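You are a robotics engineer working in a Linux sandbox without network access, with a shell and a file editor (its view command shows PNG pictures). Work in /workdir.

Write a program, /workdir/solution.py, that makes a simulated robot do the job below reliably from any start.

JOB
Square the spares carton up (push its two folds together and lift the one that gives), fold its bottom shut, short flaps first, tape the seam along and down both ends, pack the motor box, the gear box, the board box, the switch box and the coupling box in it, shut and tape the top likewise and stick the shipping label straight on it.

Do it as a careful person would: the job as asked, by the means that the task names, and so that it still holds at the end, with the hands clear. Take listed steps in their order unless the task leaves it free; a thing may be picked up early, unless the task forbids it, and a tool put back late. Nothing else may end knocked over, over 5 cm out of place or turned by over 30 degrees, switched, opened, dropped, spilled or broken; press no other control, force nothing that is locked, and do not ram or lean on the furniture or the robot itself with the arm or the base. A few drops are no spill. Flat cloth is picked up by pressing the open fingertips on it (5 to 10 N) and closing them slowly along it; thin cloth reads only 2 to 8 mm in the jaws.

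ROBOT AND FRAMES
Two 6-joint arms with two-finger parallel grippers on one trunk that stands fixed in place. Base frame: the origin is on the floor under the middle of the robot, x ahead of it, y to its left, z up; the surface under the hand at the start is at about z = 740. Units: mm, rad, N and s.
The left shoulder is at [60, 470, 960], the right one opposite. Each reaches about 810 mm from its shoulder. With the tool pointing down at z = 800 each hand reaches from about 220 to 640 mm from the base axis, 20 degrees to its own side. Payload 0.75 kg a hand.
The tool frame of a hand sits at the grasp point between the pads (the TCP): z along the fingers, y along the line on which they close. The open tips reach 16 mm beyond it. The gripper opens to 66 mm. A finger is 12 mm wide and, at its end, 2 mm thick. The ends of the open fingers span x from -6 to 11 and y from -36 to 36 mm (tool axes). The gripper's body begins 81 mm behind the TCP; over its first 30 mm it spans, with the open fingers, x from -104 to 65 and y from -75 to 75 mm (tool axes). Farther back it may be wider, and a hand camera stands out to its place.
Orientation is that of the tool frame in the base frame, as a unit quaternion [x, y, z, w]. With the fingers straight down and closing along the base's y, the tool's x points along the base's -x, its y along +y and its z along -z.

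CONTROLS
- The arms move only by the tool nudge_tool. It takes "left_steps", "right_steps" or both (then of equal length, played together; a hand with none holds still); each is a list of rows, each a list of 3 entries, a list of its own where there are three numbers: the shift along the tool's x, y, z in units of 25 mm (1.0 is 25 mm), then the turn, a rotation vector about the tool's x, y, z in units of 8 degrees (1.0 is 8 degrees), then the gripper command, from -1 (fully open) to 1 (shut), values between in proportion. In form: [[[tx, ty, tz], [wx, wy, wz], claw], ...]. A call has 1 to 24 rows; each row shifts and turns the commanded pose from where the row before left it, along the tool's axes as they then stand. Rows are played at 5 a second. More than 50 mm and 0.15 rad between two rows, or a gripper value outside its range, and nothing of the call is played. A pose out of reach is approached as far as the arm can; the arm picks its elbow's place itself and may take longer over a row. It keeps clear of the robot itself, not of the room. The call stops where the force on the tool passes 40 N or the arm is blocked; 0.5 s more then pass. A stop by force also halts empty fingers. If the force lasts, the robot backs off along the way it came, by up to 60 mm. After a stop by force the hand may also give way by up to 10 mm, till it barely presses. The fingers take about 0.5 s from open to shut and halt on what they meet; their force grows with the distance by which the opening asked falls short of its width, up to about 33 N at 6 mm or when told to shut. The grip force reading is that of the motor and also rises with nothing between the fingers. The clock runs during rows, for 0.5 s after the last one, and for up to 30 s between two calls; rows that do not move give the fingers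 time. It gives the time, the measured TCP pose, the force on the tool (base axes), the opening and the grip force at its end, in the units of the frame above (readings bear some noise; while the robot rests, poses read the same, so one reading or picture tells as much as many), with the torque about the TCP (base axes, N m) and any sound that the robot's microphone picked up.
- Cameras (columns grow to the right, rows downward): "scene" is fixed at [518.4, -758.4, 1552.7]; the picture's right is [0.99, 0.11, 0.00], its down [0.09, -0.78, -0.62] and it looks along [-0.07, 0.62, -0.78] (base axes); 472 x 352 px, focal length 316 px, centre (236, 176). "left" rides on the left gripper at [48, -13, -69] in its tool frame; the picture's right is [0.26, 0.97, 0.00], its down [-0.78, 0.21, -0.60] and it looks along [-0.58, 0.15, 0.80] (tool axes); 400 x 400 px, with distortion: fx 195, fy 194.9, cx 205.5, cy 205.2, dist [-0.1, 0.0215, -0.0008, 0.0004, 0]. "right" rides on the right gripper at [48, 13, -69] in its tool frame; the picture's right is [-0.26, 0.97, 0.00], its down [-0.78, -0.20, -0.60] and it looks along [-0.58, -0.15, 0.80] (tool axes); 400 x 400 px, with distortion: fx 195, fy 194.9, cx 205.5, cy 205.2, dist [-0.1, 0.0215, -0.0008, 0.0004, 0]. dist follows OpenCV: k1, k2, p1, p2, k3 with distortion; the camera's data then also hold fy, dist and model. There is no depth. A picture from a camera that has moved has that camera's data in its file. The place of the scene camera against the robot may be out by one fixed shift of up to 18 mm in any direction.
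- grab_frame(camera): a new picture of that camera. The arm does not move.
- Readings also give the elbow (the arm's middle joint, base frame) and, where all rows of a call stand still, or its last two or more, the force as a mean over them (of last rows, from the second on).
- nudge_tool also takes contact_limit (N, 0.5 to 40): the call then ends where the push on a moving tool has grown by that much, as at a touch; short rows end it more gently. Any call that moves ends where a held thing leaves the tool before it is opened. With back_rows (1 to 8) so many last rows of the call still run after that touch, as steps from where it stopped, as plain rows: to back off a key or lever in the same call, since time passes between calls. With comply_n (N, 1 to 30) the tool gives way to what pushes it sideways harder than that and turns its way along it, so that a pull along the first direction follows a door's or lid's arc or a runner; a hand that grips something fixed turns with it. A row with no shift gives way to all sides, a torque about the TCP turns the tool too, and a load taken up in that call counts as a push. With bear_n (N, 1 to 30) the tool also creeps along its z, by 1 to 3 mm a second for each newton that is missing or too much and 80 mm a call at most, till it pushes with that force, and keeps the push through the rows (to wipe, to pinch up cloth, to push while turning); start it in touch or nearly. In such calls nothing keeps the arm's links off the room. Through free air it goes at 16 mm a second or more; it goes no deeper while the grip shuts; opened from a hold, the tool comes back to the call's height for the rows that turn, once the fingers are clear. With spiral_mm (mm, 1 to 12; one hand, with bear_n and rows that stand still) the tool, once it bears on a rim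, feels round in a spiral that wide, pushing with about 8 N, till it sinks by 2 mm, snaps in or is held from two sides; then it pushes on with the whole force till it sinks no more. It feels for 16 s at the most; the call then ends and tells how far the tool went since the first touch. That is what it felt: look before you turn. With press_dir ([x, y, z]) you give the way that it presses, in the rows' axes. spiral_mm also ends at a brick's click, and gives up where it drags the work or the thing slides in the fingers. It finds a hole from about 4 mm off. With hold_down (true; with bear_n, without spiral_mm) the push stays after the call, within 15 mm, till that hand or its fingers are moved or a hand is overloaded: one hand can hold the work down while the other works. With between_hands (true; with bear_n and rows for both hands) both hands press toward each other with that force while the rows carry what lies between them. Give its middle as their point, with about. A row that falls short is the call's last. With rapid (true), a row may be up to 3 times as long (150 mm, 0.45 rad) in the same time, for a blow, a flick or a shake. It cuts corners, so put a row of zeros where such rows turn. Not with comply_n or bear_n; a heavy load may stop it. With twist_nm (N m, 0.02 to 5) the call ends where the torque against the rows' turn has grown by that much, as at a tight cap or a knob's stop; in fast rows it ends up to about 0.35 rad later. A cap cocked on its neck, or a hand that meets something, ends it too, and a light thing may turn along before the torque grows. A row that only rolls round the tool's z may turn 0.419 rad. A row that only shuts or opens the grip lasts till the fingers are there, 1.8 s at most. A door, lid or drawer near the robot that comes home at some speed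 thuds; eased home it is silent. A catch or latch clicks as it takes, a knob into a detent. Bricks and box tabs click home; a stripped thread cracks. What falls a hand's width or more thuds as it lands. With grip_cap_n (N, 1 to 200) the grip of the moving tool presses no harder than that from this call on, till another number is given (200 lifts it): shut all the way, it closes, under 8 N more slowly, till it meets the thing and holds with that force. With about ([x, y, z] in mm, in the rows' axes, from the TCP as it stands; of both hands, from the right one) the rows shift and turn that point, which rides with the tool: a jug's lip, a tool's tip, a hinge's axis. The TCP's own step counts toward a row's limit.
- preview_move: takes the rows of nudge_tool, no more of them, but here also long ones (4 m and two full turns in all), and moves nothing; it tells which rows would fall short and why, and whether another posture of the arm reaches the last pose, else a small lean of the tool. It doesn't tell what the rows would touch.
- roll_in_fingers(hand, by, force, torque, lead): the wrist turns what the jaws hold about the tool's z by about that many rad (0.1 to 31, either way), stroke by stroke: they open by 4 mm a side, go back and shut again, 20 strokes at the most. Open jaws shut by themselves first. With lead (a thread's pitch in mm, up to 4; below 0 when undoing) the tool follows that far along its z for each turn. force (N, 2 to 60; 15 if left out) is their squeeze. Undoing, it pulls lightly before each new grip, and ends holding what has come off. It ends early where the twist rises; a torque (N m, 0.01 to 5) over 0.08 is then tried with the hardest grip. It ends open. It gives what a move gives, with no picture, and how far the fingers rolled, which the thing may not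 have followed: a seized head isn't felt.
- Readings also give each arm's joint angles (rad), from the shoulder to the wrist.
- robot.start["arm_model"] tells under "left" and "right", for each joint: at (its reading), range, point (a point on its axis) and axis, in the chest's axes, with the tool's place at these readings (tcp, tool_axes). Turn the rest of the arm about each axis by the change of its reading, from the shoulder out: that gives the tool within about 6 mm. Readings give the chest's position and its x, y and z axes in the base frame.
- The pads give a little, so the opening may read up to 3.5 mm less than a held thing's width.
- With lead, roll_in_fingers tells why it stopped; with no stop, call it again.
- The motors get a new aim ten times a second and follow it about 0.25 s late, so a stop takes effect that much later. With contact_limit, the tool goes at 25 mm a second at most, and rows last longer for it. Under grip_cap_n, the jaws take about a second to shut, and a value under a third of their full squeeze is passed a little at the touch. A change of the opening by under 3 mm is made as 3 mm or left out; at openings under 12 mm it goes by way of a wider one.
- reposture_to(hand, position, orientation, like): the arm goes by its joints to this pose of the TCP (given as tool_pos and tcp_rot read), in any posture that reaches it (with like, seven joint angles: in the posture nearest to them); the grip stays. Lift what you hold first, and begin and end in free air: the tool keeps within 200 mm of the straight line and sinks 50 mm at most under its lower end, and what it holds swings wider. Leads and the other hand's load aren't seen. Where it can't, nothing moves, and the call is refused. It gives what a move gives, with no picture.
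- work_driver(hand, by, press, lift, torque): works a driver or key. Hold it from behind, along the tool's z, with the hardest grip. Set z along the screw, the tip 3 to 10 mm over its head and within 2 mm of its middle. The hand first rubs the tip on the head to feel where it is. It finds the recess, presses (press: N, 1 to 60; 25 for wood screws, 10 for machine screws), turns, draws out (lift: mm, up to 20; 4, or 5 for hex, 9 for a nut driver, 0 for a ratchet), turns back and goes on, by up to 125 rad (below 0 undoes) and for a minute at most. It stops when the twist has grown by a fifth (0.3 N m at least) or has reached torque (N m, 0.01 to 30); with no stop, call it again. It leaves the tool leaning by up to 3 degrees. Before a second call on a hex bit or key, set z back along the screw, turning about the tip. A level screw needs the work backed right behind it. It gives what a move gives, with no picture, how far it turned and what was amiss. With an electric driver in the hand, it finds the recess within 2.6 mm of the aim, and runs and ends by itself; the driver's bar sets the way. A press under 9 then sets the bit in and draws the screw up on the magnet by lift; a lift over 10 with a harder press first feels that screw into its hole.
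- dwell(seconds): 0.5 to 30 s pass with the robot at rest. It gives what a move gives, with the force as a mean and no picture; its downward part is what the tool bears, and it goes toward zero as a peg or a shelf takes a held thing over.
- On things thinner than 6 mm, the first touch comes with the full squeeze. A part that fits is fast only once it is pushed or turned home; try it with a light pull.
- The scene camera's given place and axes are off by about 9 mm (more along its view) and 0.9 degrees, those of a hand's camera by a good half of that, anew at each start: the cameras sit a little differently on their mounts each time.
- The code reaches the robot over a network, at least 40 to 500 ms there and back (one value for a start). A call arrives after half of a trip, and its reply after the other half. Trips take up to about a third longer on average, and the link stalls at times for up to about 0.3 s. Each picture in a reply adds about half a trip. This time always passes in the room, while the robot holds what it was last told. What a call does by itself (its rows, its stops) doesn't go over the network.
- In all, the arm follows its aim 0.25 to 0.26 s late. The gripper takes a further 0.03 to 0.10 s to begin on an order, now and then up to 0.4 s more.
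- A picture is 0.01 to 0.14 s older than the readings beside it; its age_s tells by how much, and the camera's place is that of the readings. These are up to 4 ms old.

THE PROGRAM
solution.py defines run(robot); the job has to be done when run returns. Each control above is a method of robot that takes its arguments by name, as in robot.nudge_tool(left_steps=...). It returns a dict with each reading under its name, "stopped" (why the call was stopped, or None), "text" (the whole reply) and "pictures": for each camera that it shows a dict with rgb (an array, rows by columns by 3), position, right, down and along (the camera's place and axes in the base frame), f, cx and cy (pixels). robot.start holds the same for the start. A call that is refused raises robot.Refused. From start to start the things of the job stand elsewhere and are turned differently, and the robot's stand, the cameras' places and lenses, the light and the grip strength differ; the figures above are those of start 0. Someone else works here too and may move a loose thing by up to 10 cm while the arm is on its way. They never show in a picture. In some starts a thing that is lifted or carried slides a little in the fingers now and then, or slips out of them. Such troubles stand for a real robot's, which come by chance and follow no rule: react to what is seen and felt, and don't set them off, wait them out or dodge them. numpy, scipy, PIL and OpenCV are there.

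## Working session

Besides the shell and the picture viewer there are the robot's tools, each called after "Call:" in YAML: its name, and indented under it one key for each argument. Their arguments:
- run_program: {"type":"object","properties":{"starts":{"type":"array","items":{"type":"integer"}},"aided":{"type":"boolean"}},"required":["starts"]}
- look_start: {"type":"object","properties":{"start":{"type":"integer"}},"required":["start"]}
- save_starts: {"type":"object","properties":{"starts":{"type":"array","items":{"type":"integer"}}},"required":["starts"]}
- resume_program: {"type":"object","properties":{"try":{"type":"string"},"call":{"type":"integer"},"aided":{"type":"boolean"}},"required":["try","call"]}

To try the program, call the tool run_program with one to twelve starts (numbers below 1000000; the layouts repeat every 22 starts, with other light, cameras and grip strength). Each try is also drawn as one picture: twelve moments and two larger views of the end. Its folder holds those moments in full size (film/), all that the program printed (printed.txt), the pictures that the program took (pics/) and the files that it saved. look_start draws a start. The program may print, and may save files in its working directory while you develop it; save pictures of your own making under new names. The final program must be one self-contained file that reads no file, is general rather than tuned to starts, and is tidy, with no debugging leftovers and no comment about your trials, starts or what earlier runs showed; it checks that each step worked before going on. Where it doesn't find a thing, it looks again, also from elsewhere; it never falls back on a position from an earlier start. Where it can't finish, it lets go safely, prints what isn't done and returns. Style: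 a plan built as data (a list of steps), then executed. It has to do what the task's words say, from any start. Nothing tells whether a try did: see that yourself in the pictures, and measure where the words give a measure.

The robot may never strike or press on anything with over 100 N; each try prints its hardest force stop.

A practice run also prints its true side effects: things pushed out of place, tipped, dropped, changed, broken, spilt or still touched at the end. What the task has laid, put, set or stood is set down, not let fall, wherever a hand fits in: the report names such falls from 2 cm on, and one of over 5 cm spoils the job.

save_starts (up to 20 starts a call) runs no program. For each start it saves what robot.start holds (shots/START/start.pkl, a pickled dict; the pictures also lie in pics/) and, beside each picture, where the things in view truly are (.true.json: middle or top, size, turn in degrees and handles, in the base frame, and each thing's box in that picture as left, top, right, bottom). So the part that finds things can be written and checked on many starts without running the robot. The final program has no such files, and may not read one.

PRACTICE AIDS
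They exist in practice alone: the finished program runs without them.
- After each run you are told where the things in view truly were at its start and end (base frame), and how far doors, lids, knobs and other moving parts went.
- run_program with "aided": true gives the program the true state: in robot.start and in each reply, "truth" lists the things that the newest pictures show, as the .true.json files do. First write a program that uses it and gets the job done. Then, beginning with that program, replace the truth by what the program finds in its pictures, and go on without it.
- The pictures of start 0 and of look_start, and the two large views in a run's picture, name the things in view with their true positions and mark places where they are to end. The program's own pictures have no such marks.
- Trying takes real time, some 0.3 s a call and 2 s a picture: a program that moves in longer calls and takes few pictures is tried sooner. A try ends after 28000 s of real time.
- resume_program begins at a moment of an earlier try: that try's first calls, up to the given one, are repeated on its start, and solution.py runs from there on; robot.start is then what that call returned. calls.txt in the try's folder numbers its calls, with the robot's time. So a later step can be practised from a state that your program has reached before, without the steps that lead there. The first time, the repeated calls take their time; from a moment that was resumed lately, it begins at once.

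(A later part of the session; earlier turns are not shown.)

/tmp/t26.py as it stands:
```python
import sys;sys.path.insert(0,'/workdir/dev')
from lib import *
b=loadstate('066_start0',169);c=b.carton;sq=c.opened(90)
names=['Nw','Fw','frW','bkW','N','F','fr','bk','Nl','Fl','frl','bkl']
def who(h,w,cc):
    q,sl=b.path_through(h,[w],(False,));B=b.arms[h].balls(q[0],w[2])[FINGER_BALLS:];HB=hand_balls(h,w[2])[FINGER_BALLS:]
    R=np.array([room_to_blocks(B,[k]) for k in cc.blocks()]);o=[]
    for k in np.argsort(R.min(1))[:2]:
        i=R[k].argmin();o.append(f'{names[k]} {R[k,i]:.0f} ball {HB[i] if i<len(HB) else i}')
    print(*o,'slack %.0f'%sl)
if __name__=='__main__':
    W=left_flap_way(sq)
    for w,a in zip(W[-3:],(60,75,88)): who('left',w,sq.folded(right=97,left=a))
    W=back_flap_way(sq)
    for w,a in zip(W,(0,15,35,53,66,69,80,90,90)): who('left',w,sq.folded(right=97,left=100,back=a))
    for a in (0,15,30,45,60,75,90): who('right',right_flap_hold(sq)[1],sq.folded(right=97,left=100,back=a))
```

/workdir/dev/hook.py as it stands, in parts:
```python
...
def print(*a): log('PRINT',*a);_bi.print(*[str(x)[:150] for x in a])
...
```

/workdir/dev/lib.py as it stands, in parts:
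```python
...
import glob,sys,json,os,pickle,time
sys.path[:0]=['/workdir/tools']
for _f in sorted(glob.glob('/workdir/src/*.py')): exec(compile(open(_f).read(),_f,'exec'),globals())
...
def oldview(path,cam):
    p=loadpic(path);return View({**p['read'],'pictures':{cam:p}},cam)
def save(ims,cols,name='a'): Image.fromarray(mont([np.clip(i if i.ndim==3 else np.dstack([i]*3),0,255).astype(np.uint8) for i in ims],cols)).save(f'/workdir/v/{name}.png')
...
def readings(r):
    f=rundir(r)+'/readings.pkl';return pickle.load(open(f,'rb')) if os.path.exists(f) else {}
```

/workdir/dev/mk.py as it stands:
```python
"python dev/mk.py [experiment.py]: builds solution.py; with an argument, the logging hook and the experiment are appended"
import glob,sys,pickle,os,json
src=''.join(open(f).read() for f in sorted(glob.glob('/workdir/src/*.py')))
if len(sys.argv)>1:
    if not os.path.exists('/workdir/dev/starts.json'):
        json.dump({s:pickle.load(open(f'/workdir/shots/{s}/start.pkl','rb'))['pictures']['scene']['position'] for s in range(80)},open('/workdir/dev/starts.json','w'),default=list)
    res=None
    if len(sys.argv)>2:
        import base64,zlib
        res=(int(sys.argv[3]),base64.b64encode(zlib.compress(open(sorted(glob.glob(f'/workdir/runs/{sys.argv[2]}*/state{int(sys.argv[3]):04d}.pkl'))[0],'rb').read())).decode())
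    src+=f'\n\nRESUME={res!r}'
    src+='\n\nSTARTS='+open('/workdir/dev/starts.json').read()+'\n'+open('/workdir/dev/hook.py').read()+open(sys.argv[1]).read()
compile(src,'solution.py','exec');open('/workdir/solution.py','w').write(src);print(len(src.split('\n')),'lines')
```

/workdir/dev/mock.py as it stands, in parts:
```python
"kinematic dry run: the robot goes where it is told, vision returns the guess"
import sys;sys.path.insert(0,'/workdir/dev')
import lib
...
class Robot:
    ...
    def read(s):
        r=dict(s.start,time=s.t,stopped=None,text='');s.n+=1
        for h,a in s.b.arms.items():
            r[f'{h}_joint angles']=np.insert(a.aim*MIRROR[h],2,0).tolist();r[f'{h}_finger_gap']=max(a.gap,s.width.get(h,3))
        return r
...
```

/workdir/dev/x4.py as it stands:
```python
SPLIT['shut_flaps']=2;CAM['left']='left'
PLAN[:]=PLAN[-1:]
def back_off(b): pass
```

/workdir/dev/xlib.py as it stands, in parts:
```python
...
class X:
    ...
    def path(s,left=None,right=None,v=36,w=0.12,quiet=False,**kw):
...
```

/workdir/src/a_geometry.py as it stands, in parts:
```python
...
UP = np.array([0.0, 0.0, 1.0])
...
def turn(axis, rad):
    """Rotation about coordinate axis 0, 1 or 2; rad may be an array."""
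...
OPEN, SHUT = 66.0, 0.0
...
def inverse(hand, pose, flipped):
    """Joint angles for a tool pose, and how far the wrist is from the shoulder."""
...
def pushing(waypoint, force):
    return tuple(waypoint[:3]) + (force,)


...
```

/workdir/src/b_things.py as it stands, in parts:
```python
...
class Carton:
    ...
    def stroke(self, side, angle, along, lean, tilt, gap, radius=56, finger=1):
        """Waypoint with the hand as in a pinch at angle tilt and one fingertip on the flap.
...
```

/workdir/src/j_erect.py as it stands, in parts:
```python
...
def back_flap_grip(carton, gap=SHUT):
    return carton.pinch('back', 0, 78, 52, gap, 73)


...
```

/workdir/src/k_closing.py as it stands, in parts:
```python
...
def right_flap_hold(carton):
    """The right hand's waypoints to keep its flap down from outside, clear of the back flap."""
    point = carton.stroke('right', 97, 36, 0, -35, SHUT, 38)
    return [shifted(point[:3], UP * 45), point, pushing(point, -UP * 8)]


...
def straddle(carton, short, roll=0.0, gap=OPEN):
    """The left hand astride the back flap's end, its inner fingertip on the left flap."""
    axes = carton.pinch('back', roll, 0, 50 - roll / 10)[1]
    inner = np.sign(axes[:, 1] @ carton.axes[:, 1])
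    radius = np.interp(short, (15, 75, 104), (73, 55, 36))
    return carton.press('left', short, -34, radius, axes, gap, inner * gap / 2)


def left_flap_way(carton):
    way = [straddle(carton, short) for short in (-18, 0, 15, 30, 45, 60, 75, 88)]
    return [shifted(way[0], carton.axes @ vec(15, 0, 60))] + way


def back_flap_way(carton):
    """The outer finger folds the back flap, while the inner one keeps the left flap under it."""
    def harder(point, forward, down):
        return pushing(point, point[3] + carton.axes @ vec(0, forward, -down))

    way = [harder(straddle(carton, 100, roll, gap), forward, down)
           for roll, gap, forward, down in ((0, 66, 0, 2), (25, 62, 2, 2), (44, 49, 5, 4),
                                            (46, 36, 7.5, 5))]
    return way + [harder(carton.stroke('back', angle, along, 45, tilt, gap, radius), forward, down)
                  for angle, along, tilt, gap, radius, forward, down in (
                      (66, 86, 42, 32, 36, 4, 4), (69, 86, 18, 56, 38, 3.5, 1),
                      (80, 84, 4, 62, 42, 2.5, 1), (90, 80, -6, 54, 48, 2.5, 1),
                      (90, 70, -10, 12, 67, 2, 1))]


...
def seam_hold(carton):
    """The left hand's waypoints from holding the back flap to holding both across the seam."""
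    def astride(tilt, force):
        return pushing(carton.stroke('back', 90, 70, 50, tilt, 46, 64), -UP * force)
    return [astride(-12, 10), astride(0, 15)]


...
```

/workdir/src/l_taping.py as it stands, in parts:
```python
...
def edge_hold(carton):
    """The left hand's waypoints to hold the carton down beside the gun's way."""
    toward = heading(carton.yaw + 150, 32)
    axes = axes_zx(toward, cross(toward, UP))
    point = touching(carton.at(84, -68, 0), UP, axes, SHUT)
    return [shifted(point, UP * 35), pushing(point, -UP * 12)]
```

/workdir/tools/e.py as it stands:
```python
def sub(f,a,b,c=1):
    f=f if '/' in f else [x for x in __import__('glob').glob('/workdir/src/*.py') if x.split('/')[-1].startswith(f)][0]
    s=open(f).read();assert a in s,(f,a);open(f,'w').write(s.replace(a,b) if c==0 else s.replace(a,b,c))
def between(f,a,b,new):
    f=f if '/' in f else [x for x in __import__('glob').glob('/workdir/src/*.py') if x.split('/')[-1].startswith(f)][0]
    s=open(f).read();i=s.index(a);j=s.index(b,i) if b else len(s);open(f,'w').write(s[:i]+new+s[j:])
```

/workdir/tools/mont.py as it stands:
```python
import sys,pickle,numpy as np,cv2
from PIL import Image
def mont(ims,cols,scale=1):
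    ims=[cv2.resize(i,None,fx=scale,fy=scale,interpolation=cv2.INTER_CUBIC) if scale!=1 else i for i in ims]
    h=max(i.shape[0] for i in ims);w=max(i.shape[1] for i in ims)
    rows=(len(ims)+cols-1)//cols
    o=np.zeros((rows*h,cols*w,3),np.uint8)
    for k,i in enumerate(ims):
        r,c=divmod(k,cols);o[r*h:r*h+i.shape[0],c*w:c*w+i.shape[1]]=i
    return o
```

```bash
cd /workdir && python - <<'EOF'
import sys;sys.path.insert(0,'/workdir/tools')
from e import *
sub('k_',"carton.stroke('right', 97, 36, 0, -35, SHUT, 38)","carton.stroke('right', 96, 38, -8, -41, SHUT, 36)")
EOF
python dev/mk.py dev/x4.py 066_start0 169
```

```text
2269 lines
```

Call:
resume_program:
  try: "066_start0"
  call: 169
  aided: true

```text
start 0: the program ran to its end; ended at 481 s after 105 calls; force stops 1, the hardest at 51 N; side effects: sc carton is still touched; sc carton back is still touched; sc carton back bottom is still touched; sc carton front bottom is still touched; sc carton left bottom is still touched; picture: runs/083_start0/film.png
truly, at the start (base frame, mm): spares carton middle [420.0, -255.0, 742.0], turned -71.0 degrees; motor box middle [376.0, -40.0, 763.0], turned -94.0 degrees; spares carton inside top [378.0, -269.0, 828.0], turned -71.0 degrees; gear box middle [441.0, 102.0, 756.0], turned 21.0 degrees; board box middle [501.0, -26.0, 751.0], turned -78.0 degrees; switch box middle [379.0, 196.0, 753.0], turned 48.0 degrees; coupling box middle [593.0, -156.0, 755.0], turned 106.0 degrees; shipping label middle [557.0, 163.0, 815.0], turned -75.0 degrees; spares carton left bottom flap middle [323.0, -251.0, 749.0], turned to 0.0 degrees (shut 90.0, open 0.0); spares carton left wall middle [408.0, -221.0, 749.0], turned to 2.0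 degrees (shut 90.0, open 0.0); spares carton front bottom flap middle [331.0, -286.0, 742.0], turned to 0.0 degrees (shut 90.0, open 0.0); spares carton left top flap middle [493.0, -192.0, 749.0], turned to 0.0 degrees (shut 90.0, open 0.0); spares carton front top flap middle [508.0, -223.0, 742.0], turned to 0.0 degrees (shut 90.0, open 0.0); spares carton back bottom flap middle [388.0, -446.0, 752.0], turned to 0.0 degrees (shut 90.0, open 0.0); spares carton back wall middle [476.0, -415.0, 752.0], turned to 178.0 degrees (shut 90.0, open 0.0); label feeder middle [582.0, 169.0, 777.0], turned -75.0 degrees
truly, at the end (base frame, mm): spares carton middle [392.0, -261.0, 896.0], turned -49.0 degrees; spares carton inside top [462.0, -200.0, 927.0], turned -49.0 degrees; shipping label middle [557.0, 163.0, 815.0], turned -75.0 degrees; spares carton front bottom flap middle [400.0, -253.0, 989.0], turned to -3.8 degrees (shut 90.0, open 0.0); spares carton left bottom flap middle [412.0, -143.0, 940.0], turned to 76.3 degrees (shut 90.0, open 0.0); spares carton back bottom flap middle [541.0, -144.0, 962.0], turned to -4.7 degrees (shut 90.0, open 0.0); spares carton back wall middle [527.0, -155.0, 870.0], turned to 93.0 degrees (shut 90.0, open 0.0); spares carton right bottom flap middle [520.0, -261.0, 938.0], turned to 78.3 degrees (shut 90.0, open 0.0); spares carton left wall middle [380.0, -116.0, 883.0], turned to 87.0 degrees (shut 90.0, open 0.0); spares carton right wall middle [539.0, -300.0, 883.0], turned to 87.0 degrees (shut 90.0, open 0.0); spares carton front top flap middle [385.0, -266.0, 803.0], turned to 6.9 degrees (shut 90.0, open 0.0); spares carton back top flap middle [509.0, -171.0, 780.0], turned to 13.3 degrees (shut 90.0, open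 0.0); spares carton left top flap middle [368.0, -122.0, 794.0], turned to -3.4 degrees (shut 90.0, open 0.0); spares carton right top flap middle [528.0, -308.0, 794.0], turned to 1.6 degrees (shut 90.0, open 0.0); label feeder middle [582.0, 169.0, 777.0], turned -75.0 degrees; leaflet middle [848.0, -249.0, 873.0], turned -72.0 degrees
truly, parts that move: spares carton left bottom flap turns from 90 (shut) to 0 (open) degrees: 0 at the start, -8.7 to 115.6 on the way, 76.3 at the end; spares carton left wall turns from 90 (shut) to 0 (open) degrees: 2 at the start, 2 to 130.1 on the way, 87 at the end; spares carton front bottom flap turns from 90 (shut) to 0 (open) degrees: 0 at the start, -3.8 to 3.4 on the way, -3.8 at the end; spares carton left top flap turns from 90 (shut) to 0 (open) degrees: 0 at the start, -3.4 to 0 on the way, -3.4 at the end; spares carton front top flap turns from 90 (shut) to 0 (open) degrees: 0 at the start, 0 to 7 on the way, 6.9 at the end; spares carton back bottom flap turns from 90 (shut) to 0 (open) degrees: 0 at the start, -11.1 to 37.6 on the way, -4.7 at the end; spares carton back wall turns from 90 (shut) to 0 (open) degrees: 178 at the start, 49.8 to 178 on the way, 93 at the end; spares carton right bottom flap turns from 90 (shut) to 0 (open) degrees: -0 at the start, -0.2 to 144.5 on the way, 78.3 at the end
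trouble in "fold the bottom shut": stopped in row 3 (right hand): the force on the tool passed its limit at 51 N (the readings are from after the stop
not done: fold the bottom shut
```

```bash
cd /workdir; dev/p 083 220 | tail -n +54
```

```text
#229 t427 shut_flaps:1964 | l lag(-1,-1,0) r1 g66.1 F(0,0,-3) est(0,0,-3) rd9
    snap 230:  [375, -239, 876] y-58.0 t90; backT 2; backW 92; leftB 72; leftW 88; rightB 78; rightW 88
#232 t429 shut_flaps:1964 | l lag(0,-1,10) r1 g65.8 F(0,0,-4) est(2,-2,-7) rd17
    snap 233:  [375, -238, 876] y-58.0 t90; backT 2; backW 92; leftB 74; leftW 88; rightB 78; rightW 88
#235 t432 shut_flaps:1967 | r lag(0,2,0) r1 g66.1 F(0,0,0) est(1,-1,1) rd3
    snap 236:  [375, -238, 876] y-58.0 t90; backT 2; backW 92; leftB 76; leftW 88; rightB 78; rightW 88
#237 t434 shut_flaps:1967 | r lag(1,0,1) r0 g66.1 F(0,0,0) est(0,0,-1) rd5
    snap 238:  [375, -238, 876] y-58.0 t90; backT 2; backW 92; leftB 77; leftW 88; rightB 78; rightW 88
#240 t440 shut_flaps:1969 | r lag(4,-1,5) r1 g0.0 F(0,0,-8) est(0,1,-11) rd21
    snap 241:  [375, -238, 876] y-58.0 t90; backW 92; leftB 78; leftW 88; rightB 110; rightW 88
#242 t444 shut_flaps:1971 | l lag(-1,2,-10) r3 g63.0 F(-2,-1,-7) est(0,-2,-4) rd20
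    snap 243:  [373, -240, 876] y-58.0 t90; backB 12; backW 92; leftB 116; leftW 88; rightB 116; rightW 88
#245 t448 shut_flaps:1971 | l lag(-10,-9,0) r2 g35.8 F(-7,-3,-10) est(-5,-2,-9) rd20
    snap 246:  [350, -255, 872] y-59.0 t89; backB 38; backW 92; leftB 112; leftW 88; rightB 114; rightW 88
#248 t452 shut_flaps:1971 | l lag(-6,-1,-3) r1 g57.7 F(-4,-3,-8) est(-3,-3,-8) rd5
    snap 249:  [348, -257, 872] y-58.0 t89; backB 24; backW 92; leftB 91; leftW 88; rightB 115; rightW 88
#251 t455 shut_flaps:1971 | l lag(-4,2,-4) r1 g53.8 F(-2,-1,-7) est(1,-6,-7) rd22
    snap 252:  [344, -273, 874] y-53.0 t89; backB 18; backW 92; leftB 89; leftW 88; rightB 113; rightW 88
#254 t458 slide:1143 | l lag(3,4,-7) r1 g12.0 F(-2,-1,-5) est(0,-5,-4) rd18
    snap 255:  [343, -292, 875] y-51.0 t90; backW 92; leftB 87; leftW 88; rightB 110; rightW 88
#257 t460 shut_flaps:1973 | l lag(0,2,-6) r1 g3.9 F(0,0,-13) est(2,-3,-12) rd19
    snap 258:  [344, -294, 876] y-51.0 t90; backB -11; backW 92; leftB 76; leftW 88; rightB 110; rightW 88
#260 t463 shut_flaps:1975 | r lag(2,-1,-7) r1 g0.0 F(0,0,0) est(1,0,4) rd5
    snap 261:  [344, -293, 876] y-51.0 t90; backB -11; backT -4; backW 92; leftB 76; leftW 88; rightB 79; rightW 88
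#262 t465 shut_flaps:1976 | r lag(1,0,2) r0 g0.0 F(0,0,0) est(0,0,0) rd18
    snap 263:  [343, -292, 876] y-51.0 t90; backB -11; backT -4; backW 92; leftB 75; leftW 88; rightB 79; rightW 88
  #264 see [ 452.1 -194.   121.9   90. ] -> [ 423.2 -230.7  128.9   90. ] front [ 355.5 -285.3  877.5] | truth  [343, -292, 876] y-51.0 t90; backB -11; backT -4; backW 92; leftB 74; leftW 88; rightB 79; rightW 88
#266 t471 shut_flaps:1981 | r lag(3,-2,2) r0 g0.0 F(0,0,0) est(1,2,-1) rd4
    snap 267:  [343, -292, 876] y-51.0 t90; backB -11; backT -4; backW 92; leftB 74; leftW 88; rightB 79
#268 t474 shut_flaps:1982 | r lag(1,-2,0) r0 g0.0 F(2,1,-2) est(2,3,-3) rd13
    snap 269:  [362, -279, 880] y-51.0 t92; backB -10; backT 8; backW 92; frontB 3; leftB 75; leftW 88; rightB 79
#270 t476 shut_flaps:1982 | r lag(-1,-7,-3) r1 g0.0 F(1,1,-3) est(6,7,-4) rd19
    snap 271:  [383, -267, 887] y-50.0 t95; backB -8; backT 15; backW 92; leftB 76; leftW 88; rightB 78; rightW 88
#272 t479 shut_flaps:1982 | r lag(-3,-9,0) r1 g0.0 F(1,0,-4) est(8,9,-7) rd24
    snap 273:  [392, -261, 897] y-49.0 t99; backB -5; backW 93; frontB -4; frontT 7; leftB 76; leftW 87; rightB 78; rightW 87
#274 STOP ['shut_flaps:1982'] stopped in row 3 (right hand): the force on the tool passed its limit at 51 N (t [-5.5 -2.9  1.3]
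PRINT trouble in "fold the bottom shut": stopped in row 3 (right hand): the force on the tool passed its limit at 51 N (the readings are from after the stop); the commanded pose is now the measured one
   cpu 2 site [ 452.6 -194.1  119.6]
MARK 274
PRINT not done: fold the bottom shut
```

```bash
cd /workdir && python - <<'EOF'
import sys;sys.path.insert(0,'/workdir/dev')
from lib import *
ims=[]
for r,ns in (('083',(244,247,250)),('082',(247,259,262))):
    R=readings(r)
    for n in ns:
        im=cv2.imdecode(R[n]['pictures']['left']['rgb'],1)[0:330,60:400]
        im=cv2.resize(im,None,fx=1.9,fy=1.9,interpolation=cv2.INTER_CUBIC);im=(255*(im/255.)**0.7).astype('uint8')
        cv2.putText(im,f'{r} {n}',(4,16),0,.55,(255,255,0),1);ims.append(im)
save(ims,3)
EOF
```

```text
(no output)
```

View /workdir/v/a.png

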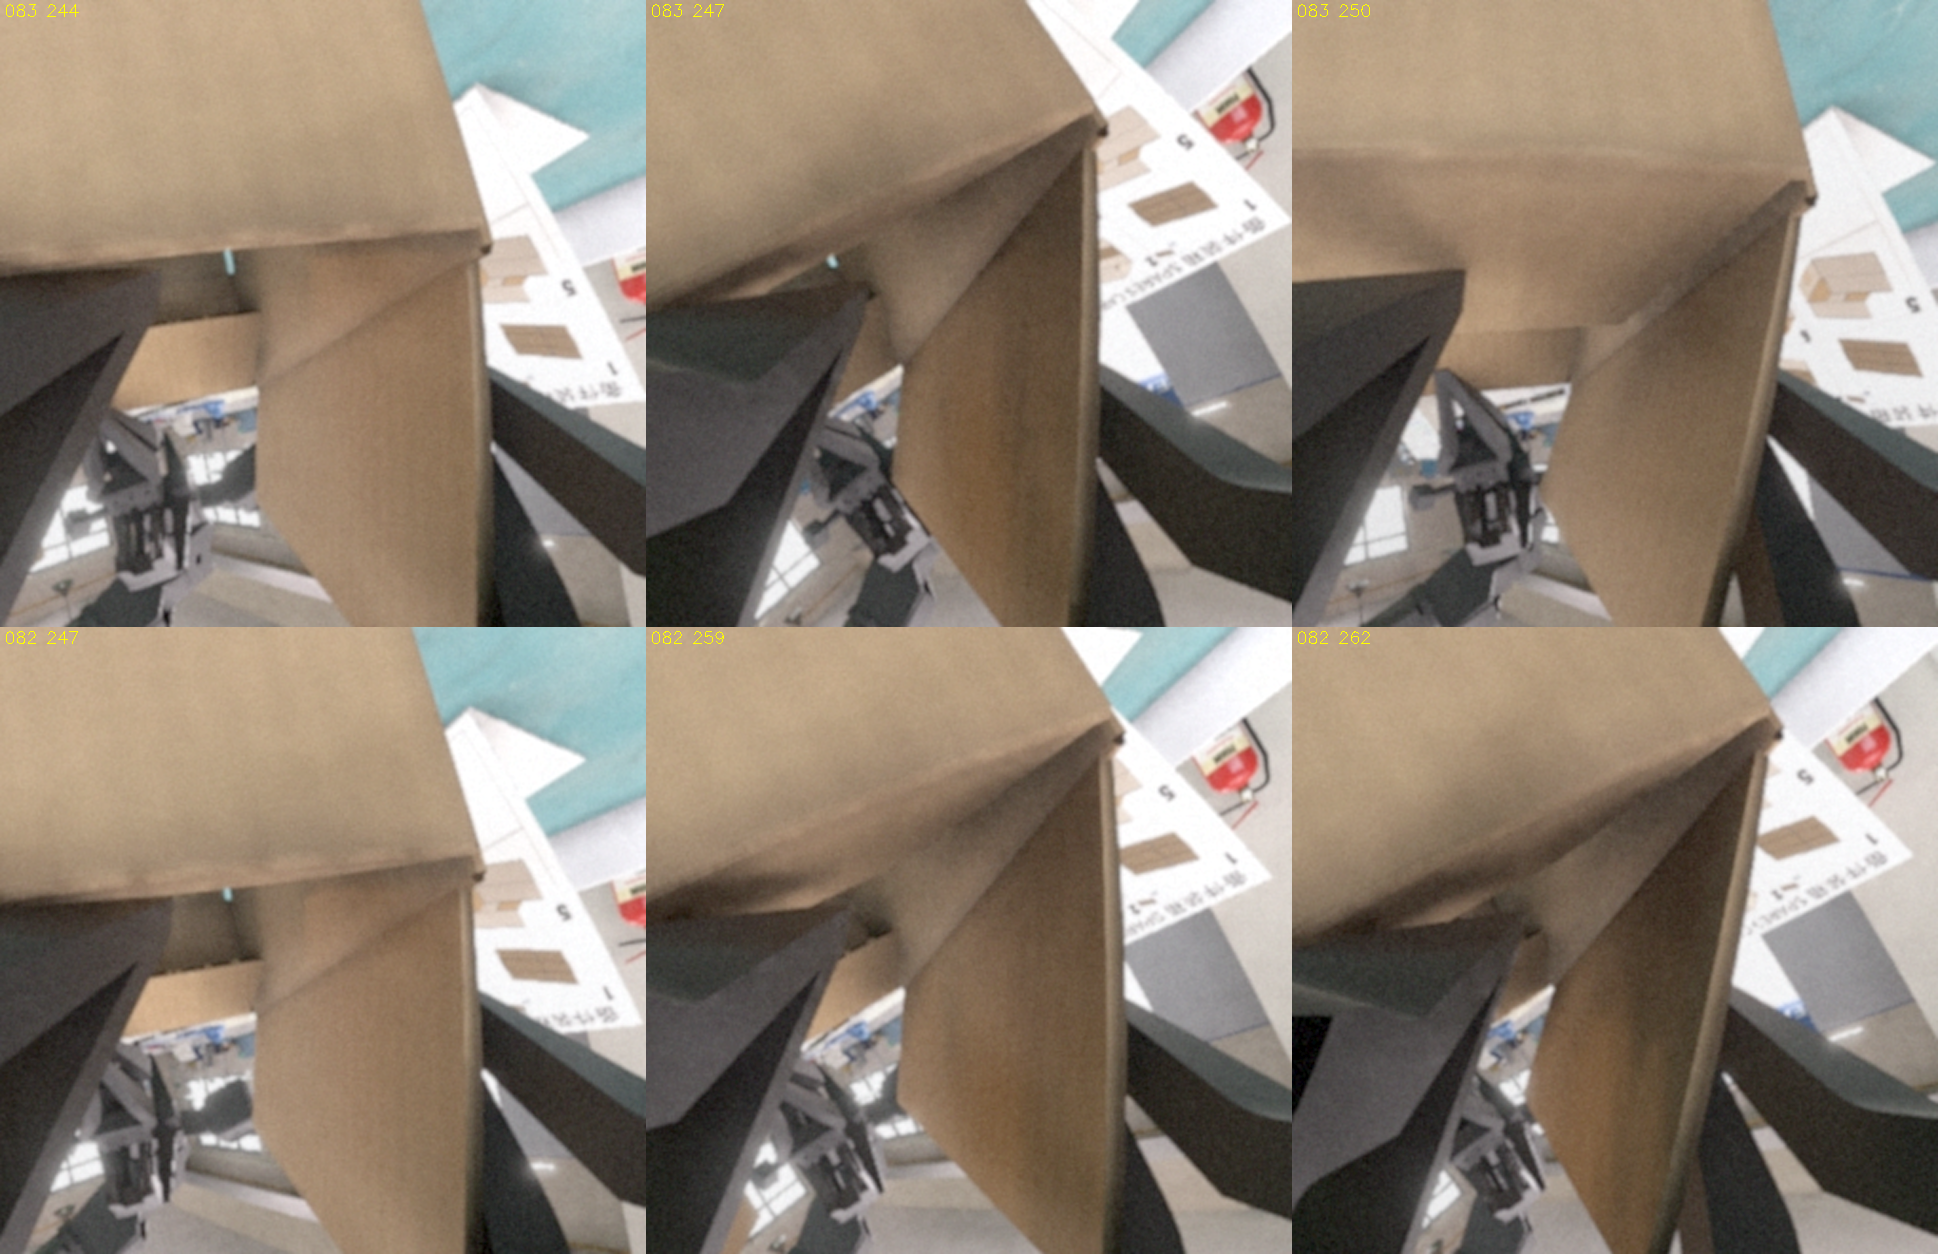

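```bash
cd /workdir && cat > /tmp/t28.py <<'EOF'
exec(open('/tmp/t26.py').read().split("if __name__")[0])
np.set_printoptions(precision=2,suppress=True)
def flip(w): return (w[0],w[1]@turn(2,np.pi))+tuple(w[2:])
W=[back_flap_grip(sq)]+left_flap_way(sq)[1::4]+[straddle(sq,100,r,50) for r in (0,30,45,56)]+back_flap_way(sq)[-3:]+seam_hold(sq)+edge_hold(sq)
for w in W:
    print(inverse('left',w,False)[0][3:],inverse('left',flip(w),False)[0][3:],inverse('left',flip(w),True)[0][3:])
EOF
python /tmp/t28.py
```

```text
[-0.18  0.6   0.22] [-0.18  0.6  -2.92] [ 2.97 -0.6   0.22]
[-0.19  0.43  0.24] [-0.19  0.43 -2.9 ] [ 2.95 -0.43  0.24]
[-0.13  0.57  0.16] [-0.13  0.57 -2.98] [ 3.02 -0.57  0.16]
[-0.14  0.42  0.17] [-0.14  0.42 -2.97] [ 3.   -0.42  0.17]
[ 0.79  0.59 -0.34] [0.79 0.59 2.8 ] [-2.36 -0.59 -0.34]
[ 1.09  0.74 -0.44] [1.09 0.74 2.71] [-2.06 -0.74 -0.44]
[ 1.27  0.85 -0.46] [1.27 0.85 2.68] [-1.88 -0.85 -0.46]
[ 0.12  0.62 -0.07] [0.12 0.62 3.07] [-3.02 -0.62 -0.07]
[-0.15  0.63  0.06] [-0.15  0.63 -3.09] [ 3.   -0.63  0.06]
[-0.24  0.67  0.1 ] [-0.24  0.67 -3.05] [ 2.9  -0.67  0.1 ]
[-0.31  0.5   0.13] [-0.31  0.5  -3.01] [ 2.83 -0.5   0.13]
[ 0.06  0.49 -0.08] [0.06 0.49 3.07] [-3.08 -0.49 -0.08]
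[-0.96  0.82 -0.31] [-0.96  0.82  2.83] [ 2.18 -0.82 -0.31]
[-1.03  0.77 -0.21] [-1.03  0.77  2.93] [ 2.11 -0.77 -0.21]
```

```bash
cd /workdir && python - <<'EOF'
import sys;sys.path.insert(0,'/workdir/tools')
from e import *
sub('k_',"carton.stroke('right', 96, 38, -8, -41, SHUT, 36)","carton.stroke('right', 95, 36, 0, -46, SHUT, 34)")
sub('k_',"pushing(point, -UP * 8)]","pushing(point, -UP * 7)]")
sub('k_',"""((0, 66, 0, 2), (25, 62, 2, 2), (44, 49, 5, 4),
                                            (46, 36, 7.5, 5))]""","""((0, 66, 0, 2), (25, 62, 2, 3), (44, 50, 4.5, 6),
                                            (52, 39, 6, 7))]""")
sub('k_',"""(66, 86, 42, 32, 36, 4, 4), (69, 86, 18, 56, 38, 3.5, 1),
                      (80, 84, 4, 62, 42, 2.5, 1),""","""(64, 86, 47, 34, 40, 4, 7), (69, 86, 20, 54, 41, 3.5, 4),
                      (80, 84, 4, 62, 44, 2.5, 2),""")
EOF
python /tmp/t26.py; python dev/mk.py dev/x4.py 066_start0 169
```

```text
bk 20 ball [ -7.  21. -91.  15.] N 59 ball [ 49. -13. -75.  14.] slack 39
bk 10 ball [ -7.  21. -91.  15.] Nw 46 ball [ 49. -13. -75.  14.] slack 41
bk 16 ball [ -7.  21. -91.  15.] Nw 43 ball [ 49. -13. -75.  14.] slack 50
bk 24 ball [ -7.  21. -91.  15.] Nw 46 ball [ 49. -13. -75.  14.] slack 59
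bk 23 ball [ -7.  42. -91.  15.] Nw 46 ball [  7. -63. -91.  15.] slack 53
fr 18 ball [ -82.    0. -107.   27.] Nw 25 ball [ -7. -63. -91.  15.] slack 47
fr -9 ball [ -82.    0. -107.   27.] Nw 13 ball [ -7. -63. -91.  15.] slack 44
fr 1 ball [ -82.    0. -107.   27.] Nw 21 ball [ -7. -63. -91.  15.] slack 46
fr 24 ball [ -7. -63. -91.  15.] bk 49 ball [ 49. -13. -75.  14.] slack 44
fr 28 ball [ -7. -63. -91.  15.] bk 52 ball [ 49. -13. -75.  14.] slack 42
fr 38 ball [ -7. -63. -91.  15.] Nw 53 ball [ 49. -13. -75.  14.] slack 39
fr 42 ball [ -7. -63. -91.  15.] Nw 45 ball [ 49. -13. -75.  14.] slack 30
fr 14 ball [ 49.  13. -75.  14.] bk 42 ball [ -82.    0. -107.   27.] slack 91
fr 14 ball [ 49.  13. -75.  14.] bk 34 ball [ -82.    0. -107.   27.] slack 91
fr 14 ball [ 49.  13. -75.  14.] bk 33 ball [ -82.    0. -107.   27.] slack 91
fr 14 ball [ 49.  13. -75.  14.] bk 39 ball [ -82.    0. -107.   27.] slack 91
fr 14 ball [ 49.  13. -75.  14.] bk 50 ball [ -82.    0. -107.   27.] slack 91
fr 14 ball [ 49.  13. -75.  14.] frW 58 ball [ 49.  13. -75.  14.] slack 91
fr 14 ball [ 49.  13. -75.  14.] frW 58 ball [ 49.  13. -75.  14.] slack 91
2269 lines
```

Call:
resume_program:
  try: "066_start0"
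  call: 169
  aided: true

```text
start 0: the program ran to its end; ended at 483 s after 111 calls; force stops 1, the hardest at 49 N; side effects: sc carton is still touched; sc carton back is still touched; sc carton back bottom is still touched; sc carton front bottom is still touched; sc carton left bottom is still touched; picture: runs/084_start0/film.png
truly, at the start (base frame, mm): spares carton middle [420.0, -255.0, 742.0], turned -71.0 degrees; motor box middle [376.0, -40.0, 763.0], turned -94.0 degrees; spares carton inside top [378.0, -269.0, 828.0], turned -71.0 degrees; gear box middle [441.0, 102.0, 756.0], turned 21.0 degrees; board box middle [501.0, -26.0, 751.0], turned -78.0 degrees; switch box middle [379.0, 196.0, 753.0], turned 48.0 degrees; coupling box middle [593.0, -156.0, 755.0], turned 106.0 degrees; shipping label middle [557.0, 163.0, 815.0], turned -75.0 degrees; spares carton left bottom flap middle [323.0, -251.0, 749.0], turned to 0.0 degrees (shut 90.0, open 0.0); spares carton left wall middle [408.0, -221.0, 749.0], turned to 2.0 degrees (shut 90.0, open 0.0); spares carton front bottom flap middle [331.0, -286.0, 742.0], turned to 0.0 degrees (shut 90.0, open 0.0); spares carton left top flap middle [493.0, -192.0, 749.0], turned to 0.0 degrees (shut 90.0, open 0.0); spares carton front top flap middle [508.0, -223.0, 742.0], turned to 0.0 degrees (shut 90.0, open 0.0); spares carton back bottom flap middle [388.0, -446.0, 752.0], turned to 0.0 degrees (shut 90.0, open 0.0); spares carton back wall middle [476.0, -415.0, 752.0], turned to 178.0 degrees (shut 90.0, open 0.0); label feeder middle [582.0, 169.0, 777.0], turned -75.0 degrees
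truly, at the end (base frame, mm): spares carton middle [399.0, -259.0, 897.0], turned -48.0 degrees; spares carton inside top [468.0, -196.0, 928.0], turned -48.0 degrees; shipping label middle [557.0, 163.0, 815.0], turned -75.0 degrees; spares carton front bottom flap middle [408.0, -251.0, 990.0], turned to -4.3 degrees (shut 90.0, open 0.0); spares carton back bottom flap middle [546.0, -137.0, 962.0], turned to -5.8 degrees (shut 90.0, open 0.0); spares carton left bottom flap middle [417.0, -140.0, 941.0], turned to 75.0 degrees (shut 90.0, open 0.0); spares carton back wall middle [532.0, -150.0, 870.0], turned to 93.3 degrees (shut 90.0, open 0.0); spares carton right bottom flap middle [527.0, -256.0, 939.0], turned to 77.6 degrees (shut 90.0, open 0.0); spares carton left wall middle [384.0, -114.0, 884.0], turned to 86.7 degrees (shut 90.0, open 0.0); spares carton right wall middle [548.0, -294.0, 884.0], turned to 86.7 degrees (shut 90.0, open 0.0); spares carton front top flap middle [392.0, -265.0, 804.0], turned to 6.2 degrees (shut 90.0, open 0.0); spares carton back top flap middle [514.0, -166.0, 780.0], turned to 13.1 degrees (shut 90.0, open 0.0); spares carton left top flap middle [372.0, -123.0, 795.0], turned to -1.3 degrees (shut 90.0, open 0.0); spares carton right top flap middle [537.0, -303.0, 795.0], turned to 1.4 degrees (shut 90.0, open 0.0); label feeder middle [582.0, 169.0, 777.0], turned -75.0 degrees; leaflet middle [848.0, -249.0, 873.0], turned -72.0 degrees
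truly, parts that move: spares carton left bottom flap turns from 90 (shut) to 0 (open) degrees: 0 at the start, -7.8 to 112.8 on the way, 75 at the end; spares carton left wall turns from 90 (shut) to 0 (open) degrees: 2 at the start, 2 to 129.8 on the way, 86.7 at the end; spares carton front bottom flap turns from 90 (shut) to 0 (open) degrees: 0 at the start, -4.3 to 2.9 on the way, -4.3 at the end; spares carton left top flap turns from 90 (shut) to 0 (open) degrees: 0 at the start, -1.4 to 0 on the way, -1.3 at the end; spares carton front top flap turns from 90 (shut) to 0 (open) degrees: 0 at the start, 0 to 9.1 on the way, 6.2 at the end; spares carton back bottom flap turns from 90 (shut) to 0 (open) degrees: 0 at the start, -12 to 44.7 on the way, -5.8 at the end; spares carton back wall turns from 90 (shut) to 0 (open) degrees: 178 at the start, 50.1 to 178 on the way, 93.3 at the end; spares carton right bottom flap turns from 90 (shut) to 0 (open) degrees: -0 at the start, -0.7 to 144.5 on the way, 77.6 at the end
trouble in "fold the bottom shut": stopped in row 3 (right hand): the force on the tool passed its limit at 49 N (the readings are from after the stop
not done: fold the bottom shut
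```

```bash
cd /workdir; dev/p 084 220 | tail -n +54
```

```text
#229 t427 shut_flaps:1964 | l lag(0,0,2) r0 g66.1 F(0,0,-3) est(1,-1,-4) rd10
    snap 230:  [374, -237, 876] y-58.0 t90; backW 92; leftB 71; leftW 88; rightB 78; rightW 88
#232 t429 shut_flaps:1964 | l lag(1,-1,12) r1 g65.8 F(0,0,-4) est(3,-4,-7) rd17
    snap 233:  [374, -237, 876] y-58.0 t90; backW 92; leftB 72; leftW 88; rightB 78; rightW 88
#235 t432 shut_flaps:1967 | r lag(0,1,-6) r1 g65.8 F(0,0,0) est(0,-1,4) rd3
    snap 236:  [374, -237, 876] y-58.0 t90; backW 92; leftB 75; leftW 88; rightB 78; rightW 88
#237 t434 shut_flaps:1967 | r lag(1,0,0) r0 g65.8 F(0,0,0) est(0,0,-1) rd6
    snap 238:  [374, -237, 876] y-58.0 t90; backW 92; leftB 76; leftW 88; rightB 78; rightW 88
#240 t440 shut_flaps:1969 | r lag(5,-1,6) r1 g0.0 F(0,0,-7) est(0,1,-11) rd19
    snap 241:  [375, -236, 876] y-58.0 t90; backW 92; leftB 76; leftW 88; rightB 84; rightW 88
#242 t444 shut_flaps:1971 | l lag(1,3,-10) r2 g63.3 F(-2,-1,-8) est(-2,-1,-5) rd14
    snap 243:  [374, -237, 876] y-58.0 t90; backB 13; backW 92; leftB 112; leftW 88; rightB 112; rightW 88
#245 t447 shut_flaps:1971 | l lag(-9,-7,1) r2 g36.4 F(-5,-3,-12) est(-4,-2,-11) rd27
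    snap 246:  [356, -248, 874] y-58.0 t90; backB 44; backW 92; leftB 101; leftW 88; rightB 111; rightW 88
#248 t451 shut_flaps:1971 | l lag(-4,-2,2) r1 g54.9 F(-4,-3,-10) est(-3,-3,-11) rd9
    snap 249:  [354, -249, 873] y-58.0 t89; backB 42; backW 92; leftB 85; leftW 88; rightB 112; rightW 88
#251 t455 shut_flaps:1971 | l lag(17,10,-1) r2 g54.6 F(-2,-1,-7) est(-3,-5,-6) rd12
    snap 252:  [351, -252, 872] y-57.0 t89; backB 22; backW 92; leftB 80; leftW 88; rightB 112; rightW 88
#254 t457 slide:1143 | l lag(6,7,-5) r1 g12.9 F(-2,-1,-5) est(-1,-4,-5) rd19
    snap 255:  [346, -286, 875] y-51.0 t90; backW 92; leftB 84; leftW 88; rightB 108; rightW 88
#257 t459 slide:1143 | l lag(6,7,-4) r1 g12.9 F(-3,-2,-5) est(-2,-6,-5) rd13
    snap 258:  [346, -286, 874] y-51.0 t90; backW 92; leftB 84; leftW 88; rightB 108; rightW 88
#260 t461 slide:1143 | l lag(4,5,-5) r1 g12.9 F(-5,-3,-5) est(-3,-6,-5) rd13
    snap 261:  [343, -288, 874] y-51.0 t89; backW 92; leftB 84; leftW 88; rightB 108; rightW 88
#263 t463 shut_flaps:1973 | l lag(0,2,-7) r1 g3.9 F(0,0,-13) est(1,-3,-12) rd21
    snap 264:  [344, -290, 875] y-50.0 t90; backB -12; backW 92; leftB 73; leftW 88; rightB 109; rightW 88
#266 t466 shut_flaps:1975 | r lag(2,0,-8) r1 g0.0 F(0,0,0) est(0,0,3) rd6
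    snap 267:  [346, -289, 876] y-51.0 t90; backB -12; backW 92; leftB 73; leftW 88; rightB 99; rightW 88
#268 t468 shut_flaps:1976 | r lag(2,-1,3) r1 g0.0 F(0,0,0) est(0,0,0) rd17
    snap 269:  [346, -289, 876] y-51.0 t90; backB -12; backT -4; backW 92; frontT 9; leftB 73; leftW 88; rightB 98; rightW 88
  #270 see [ 452.2 -194.   121.9   90. ] -> [ 428.8 -225.4  129.2   90. ] front [ 361.4 -280.4  877.5] | truth  [346, -289, 876] y-51.0 t90; backB -12; backT -4; backW 92; frontT 9; leftB 73; leftW 88; rightB 98; rightW 
#272 t474 shut_flaps:1981 | r lag(1,2,1) r0 g0.0 F(0,0,0) est(1,-1,1) rd5
    snap 273:  [346, -289, 876] y-51.0 t90; backB -12; backT -4; backW 92; leftB 73; leftW 88; rightB 96
#274 t476 shut_flaps:1982 | r lag(1,-4,-1) r0 g0.0 F(2,1,-2) est(3,4,-4) rd14
    snap 275:  [367, -274, 880] y-51.0 t92; backB -11; backT 11; backW 92; frontB 3; leftB 74; leftW 88; rightB 78
#276 t479 shut_flaps:1982 | r lag(0,-8,-2) r1 g0.0 F(1,1,-3) est(5,7,-4) rd21
    snap 277:  [391, -265, 889] y-48.0 t96; backB -8; backT 15; backW 92; leftB 74; leftW 88; rightB 78; rightW 88
#278 t481 shut_flaps:1982 | r lag(-2,-11,1) r1 g0.0 F(1,0,-4) est(9,10,-8) rd28
    snap 279:  [399, -259, 898] y-47.0 t99; backB -6; backW 93; frontB -4; frontT 6; leftB 75; leftW 87; rightB 78; rightW 87
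#280 STOP ['shut_flaps:1982'] stopped in row 3 (right hand): the force on the tool passed its limit at 49 N (t [-6.5 -2.   0.5]
PRINT trouble in "fold the bottom shut": stopped in row 3 (right hand): the force on the tool passed its limit at 49 N (the readings are from after the stop); the commanded pose is now the measured one
   cpu 2 site [ 452.6 -194.1  119.6]
MARK 280
PRINT not done: fold the bottom shut
```

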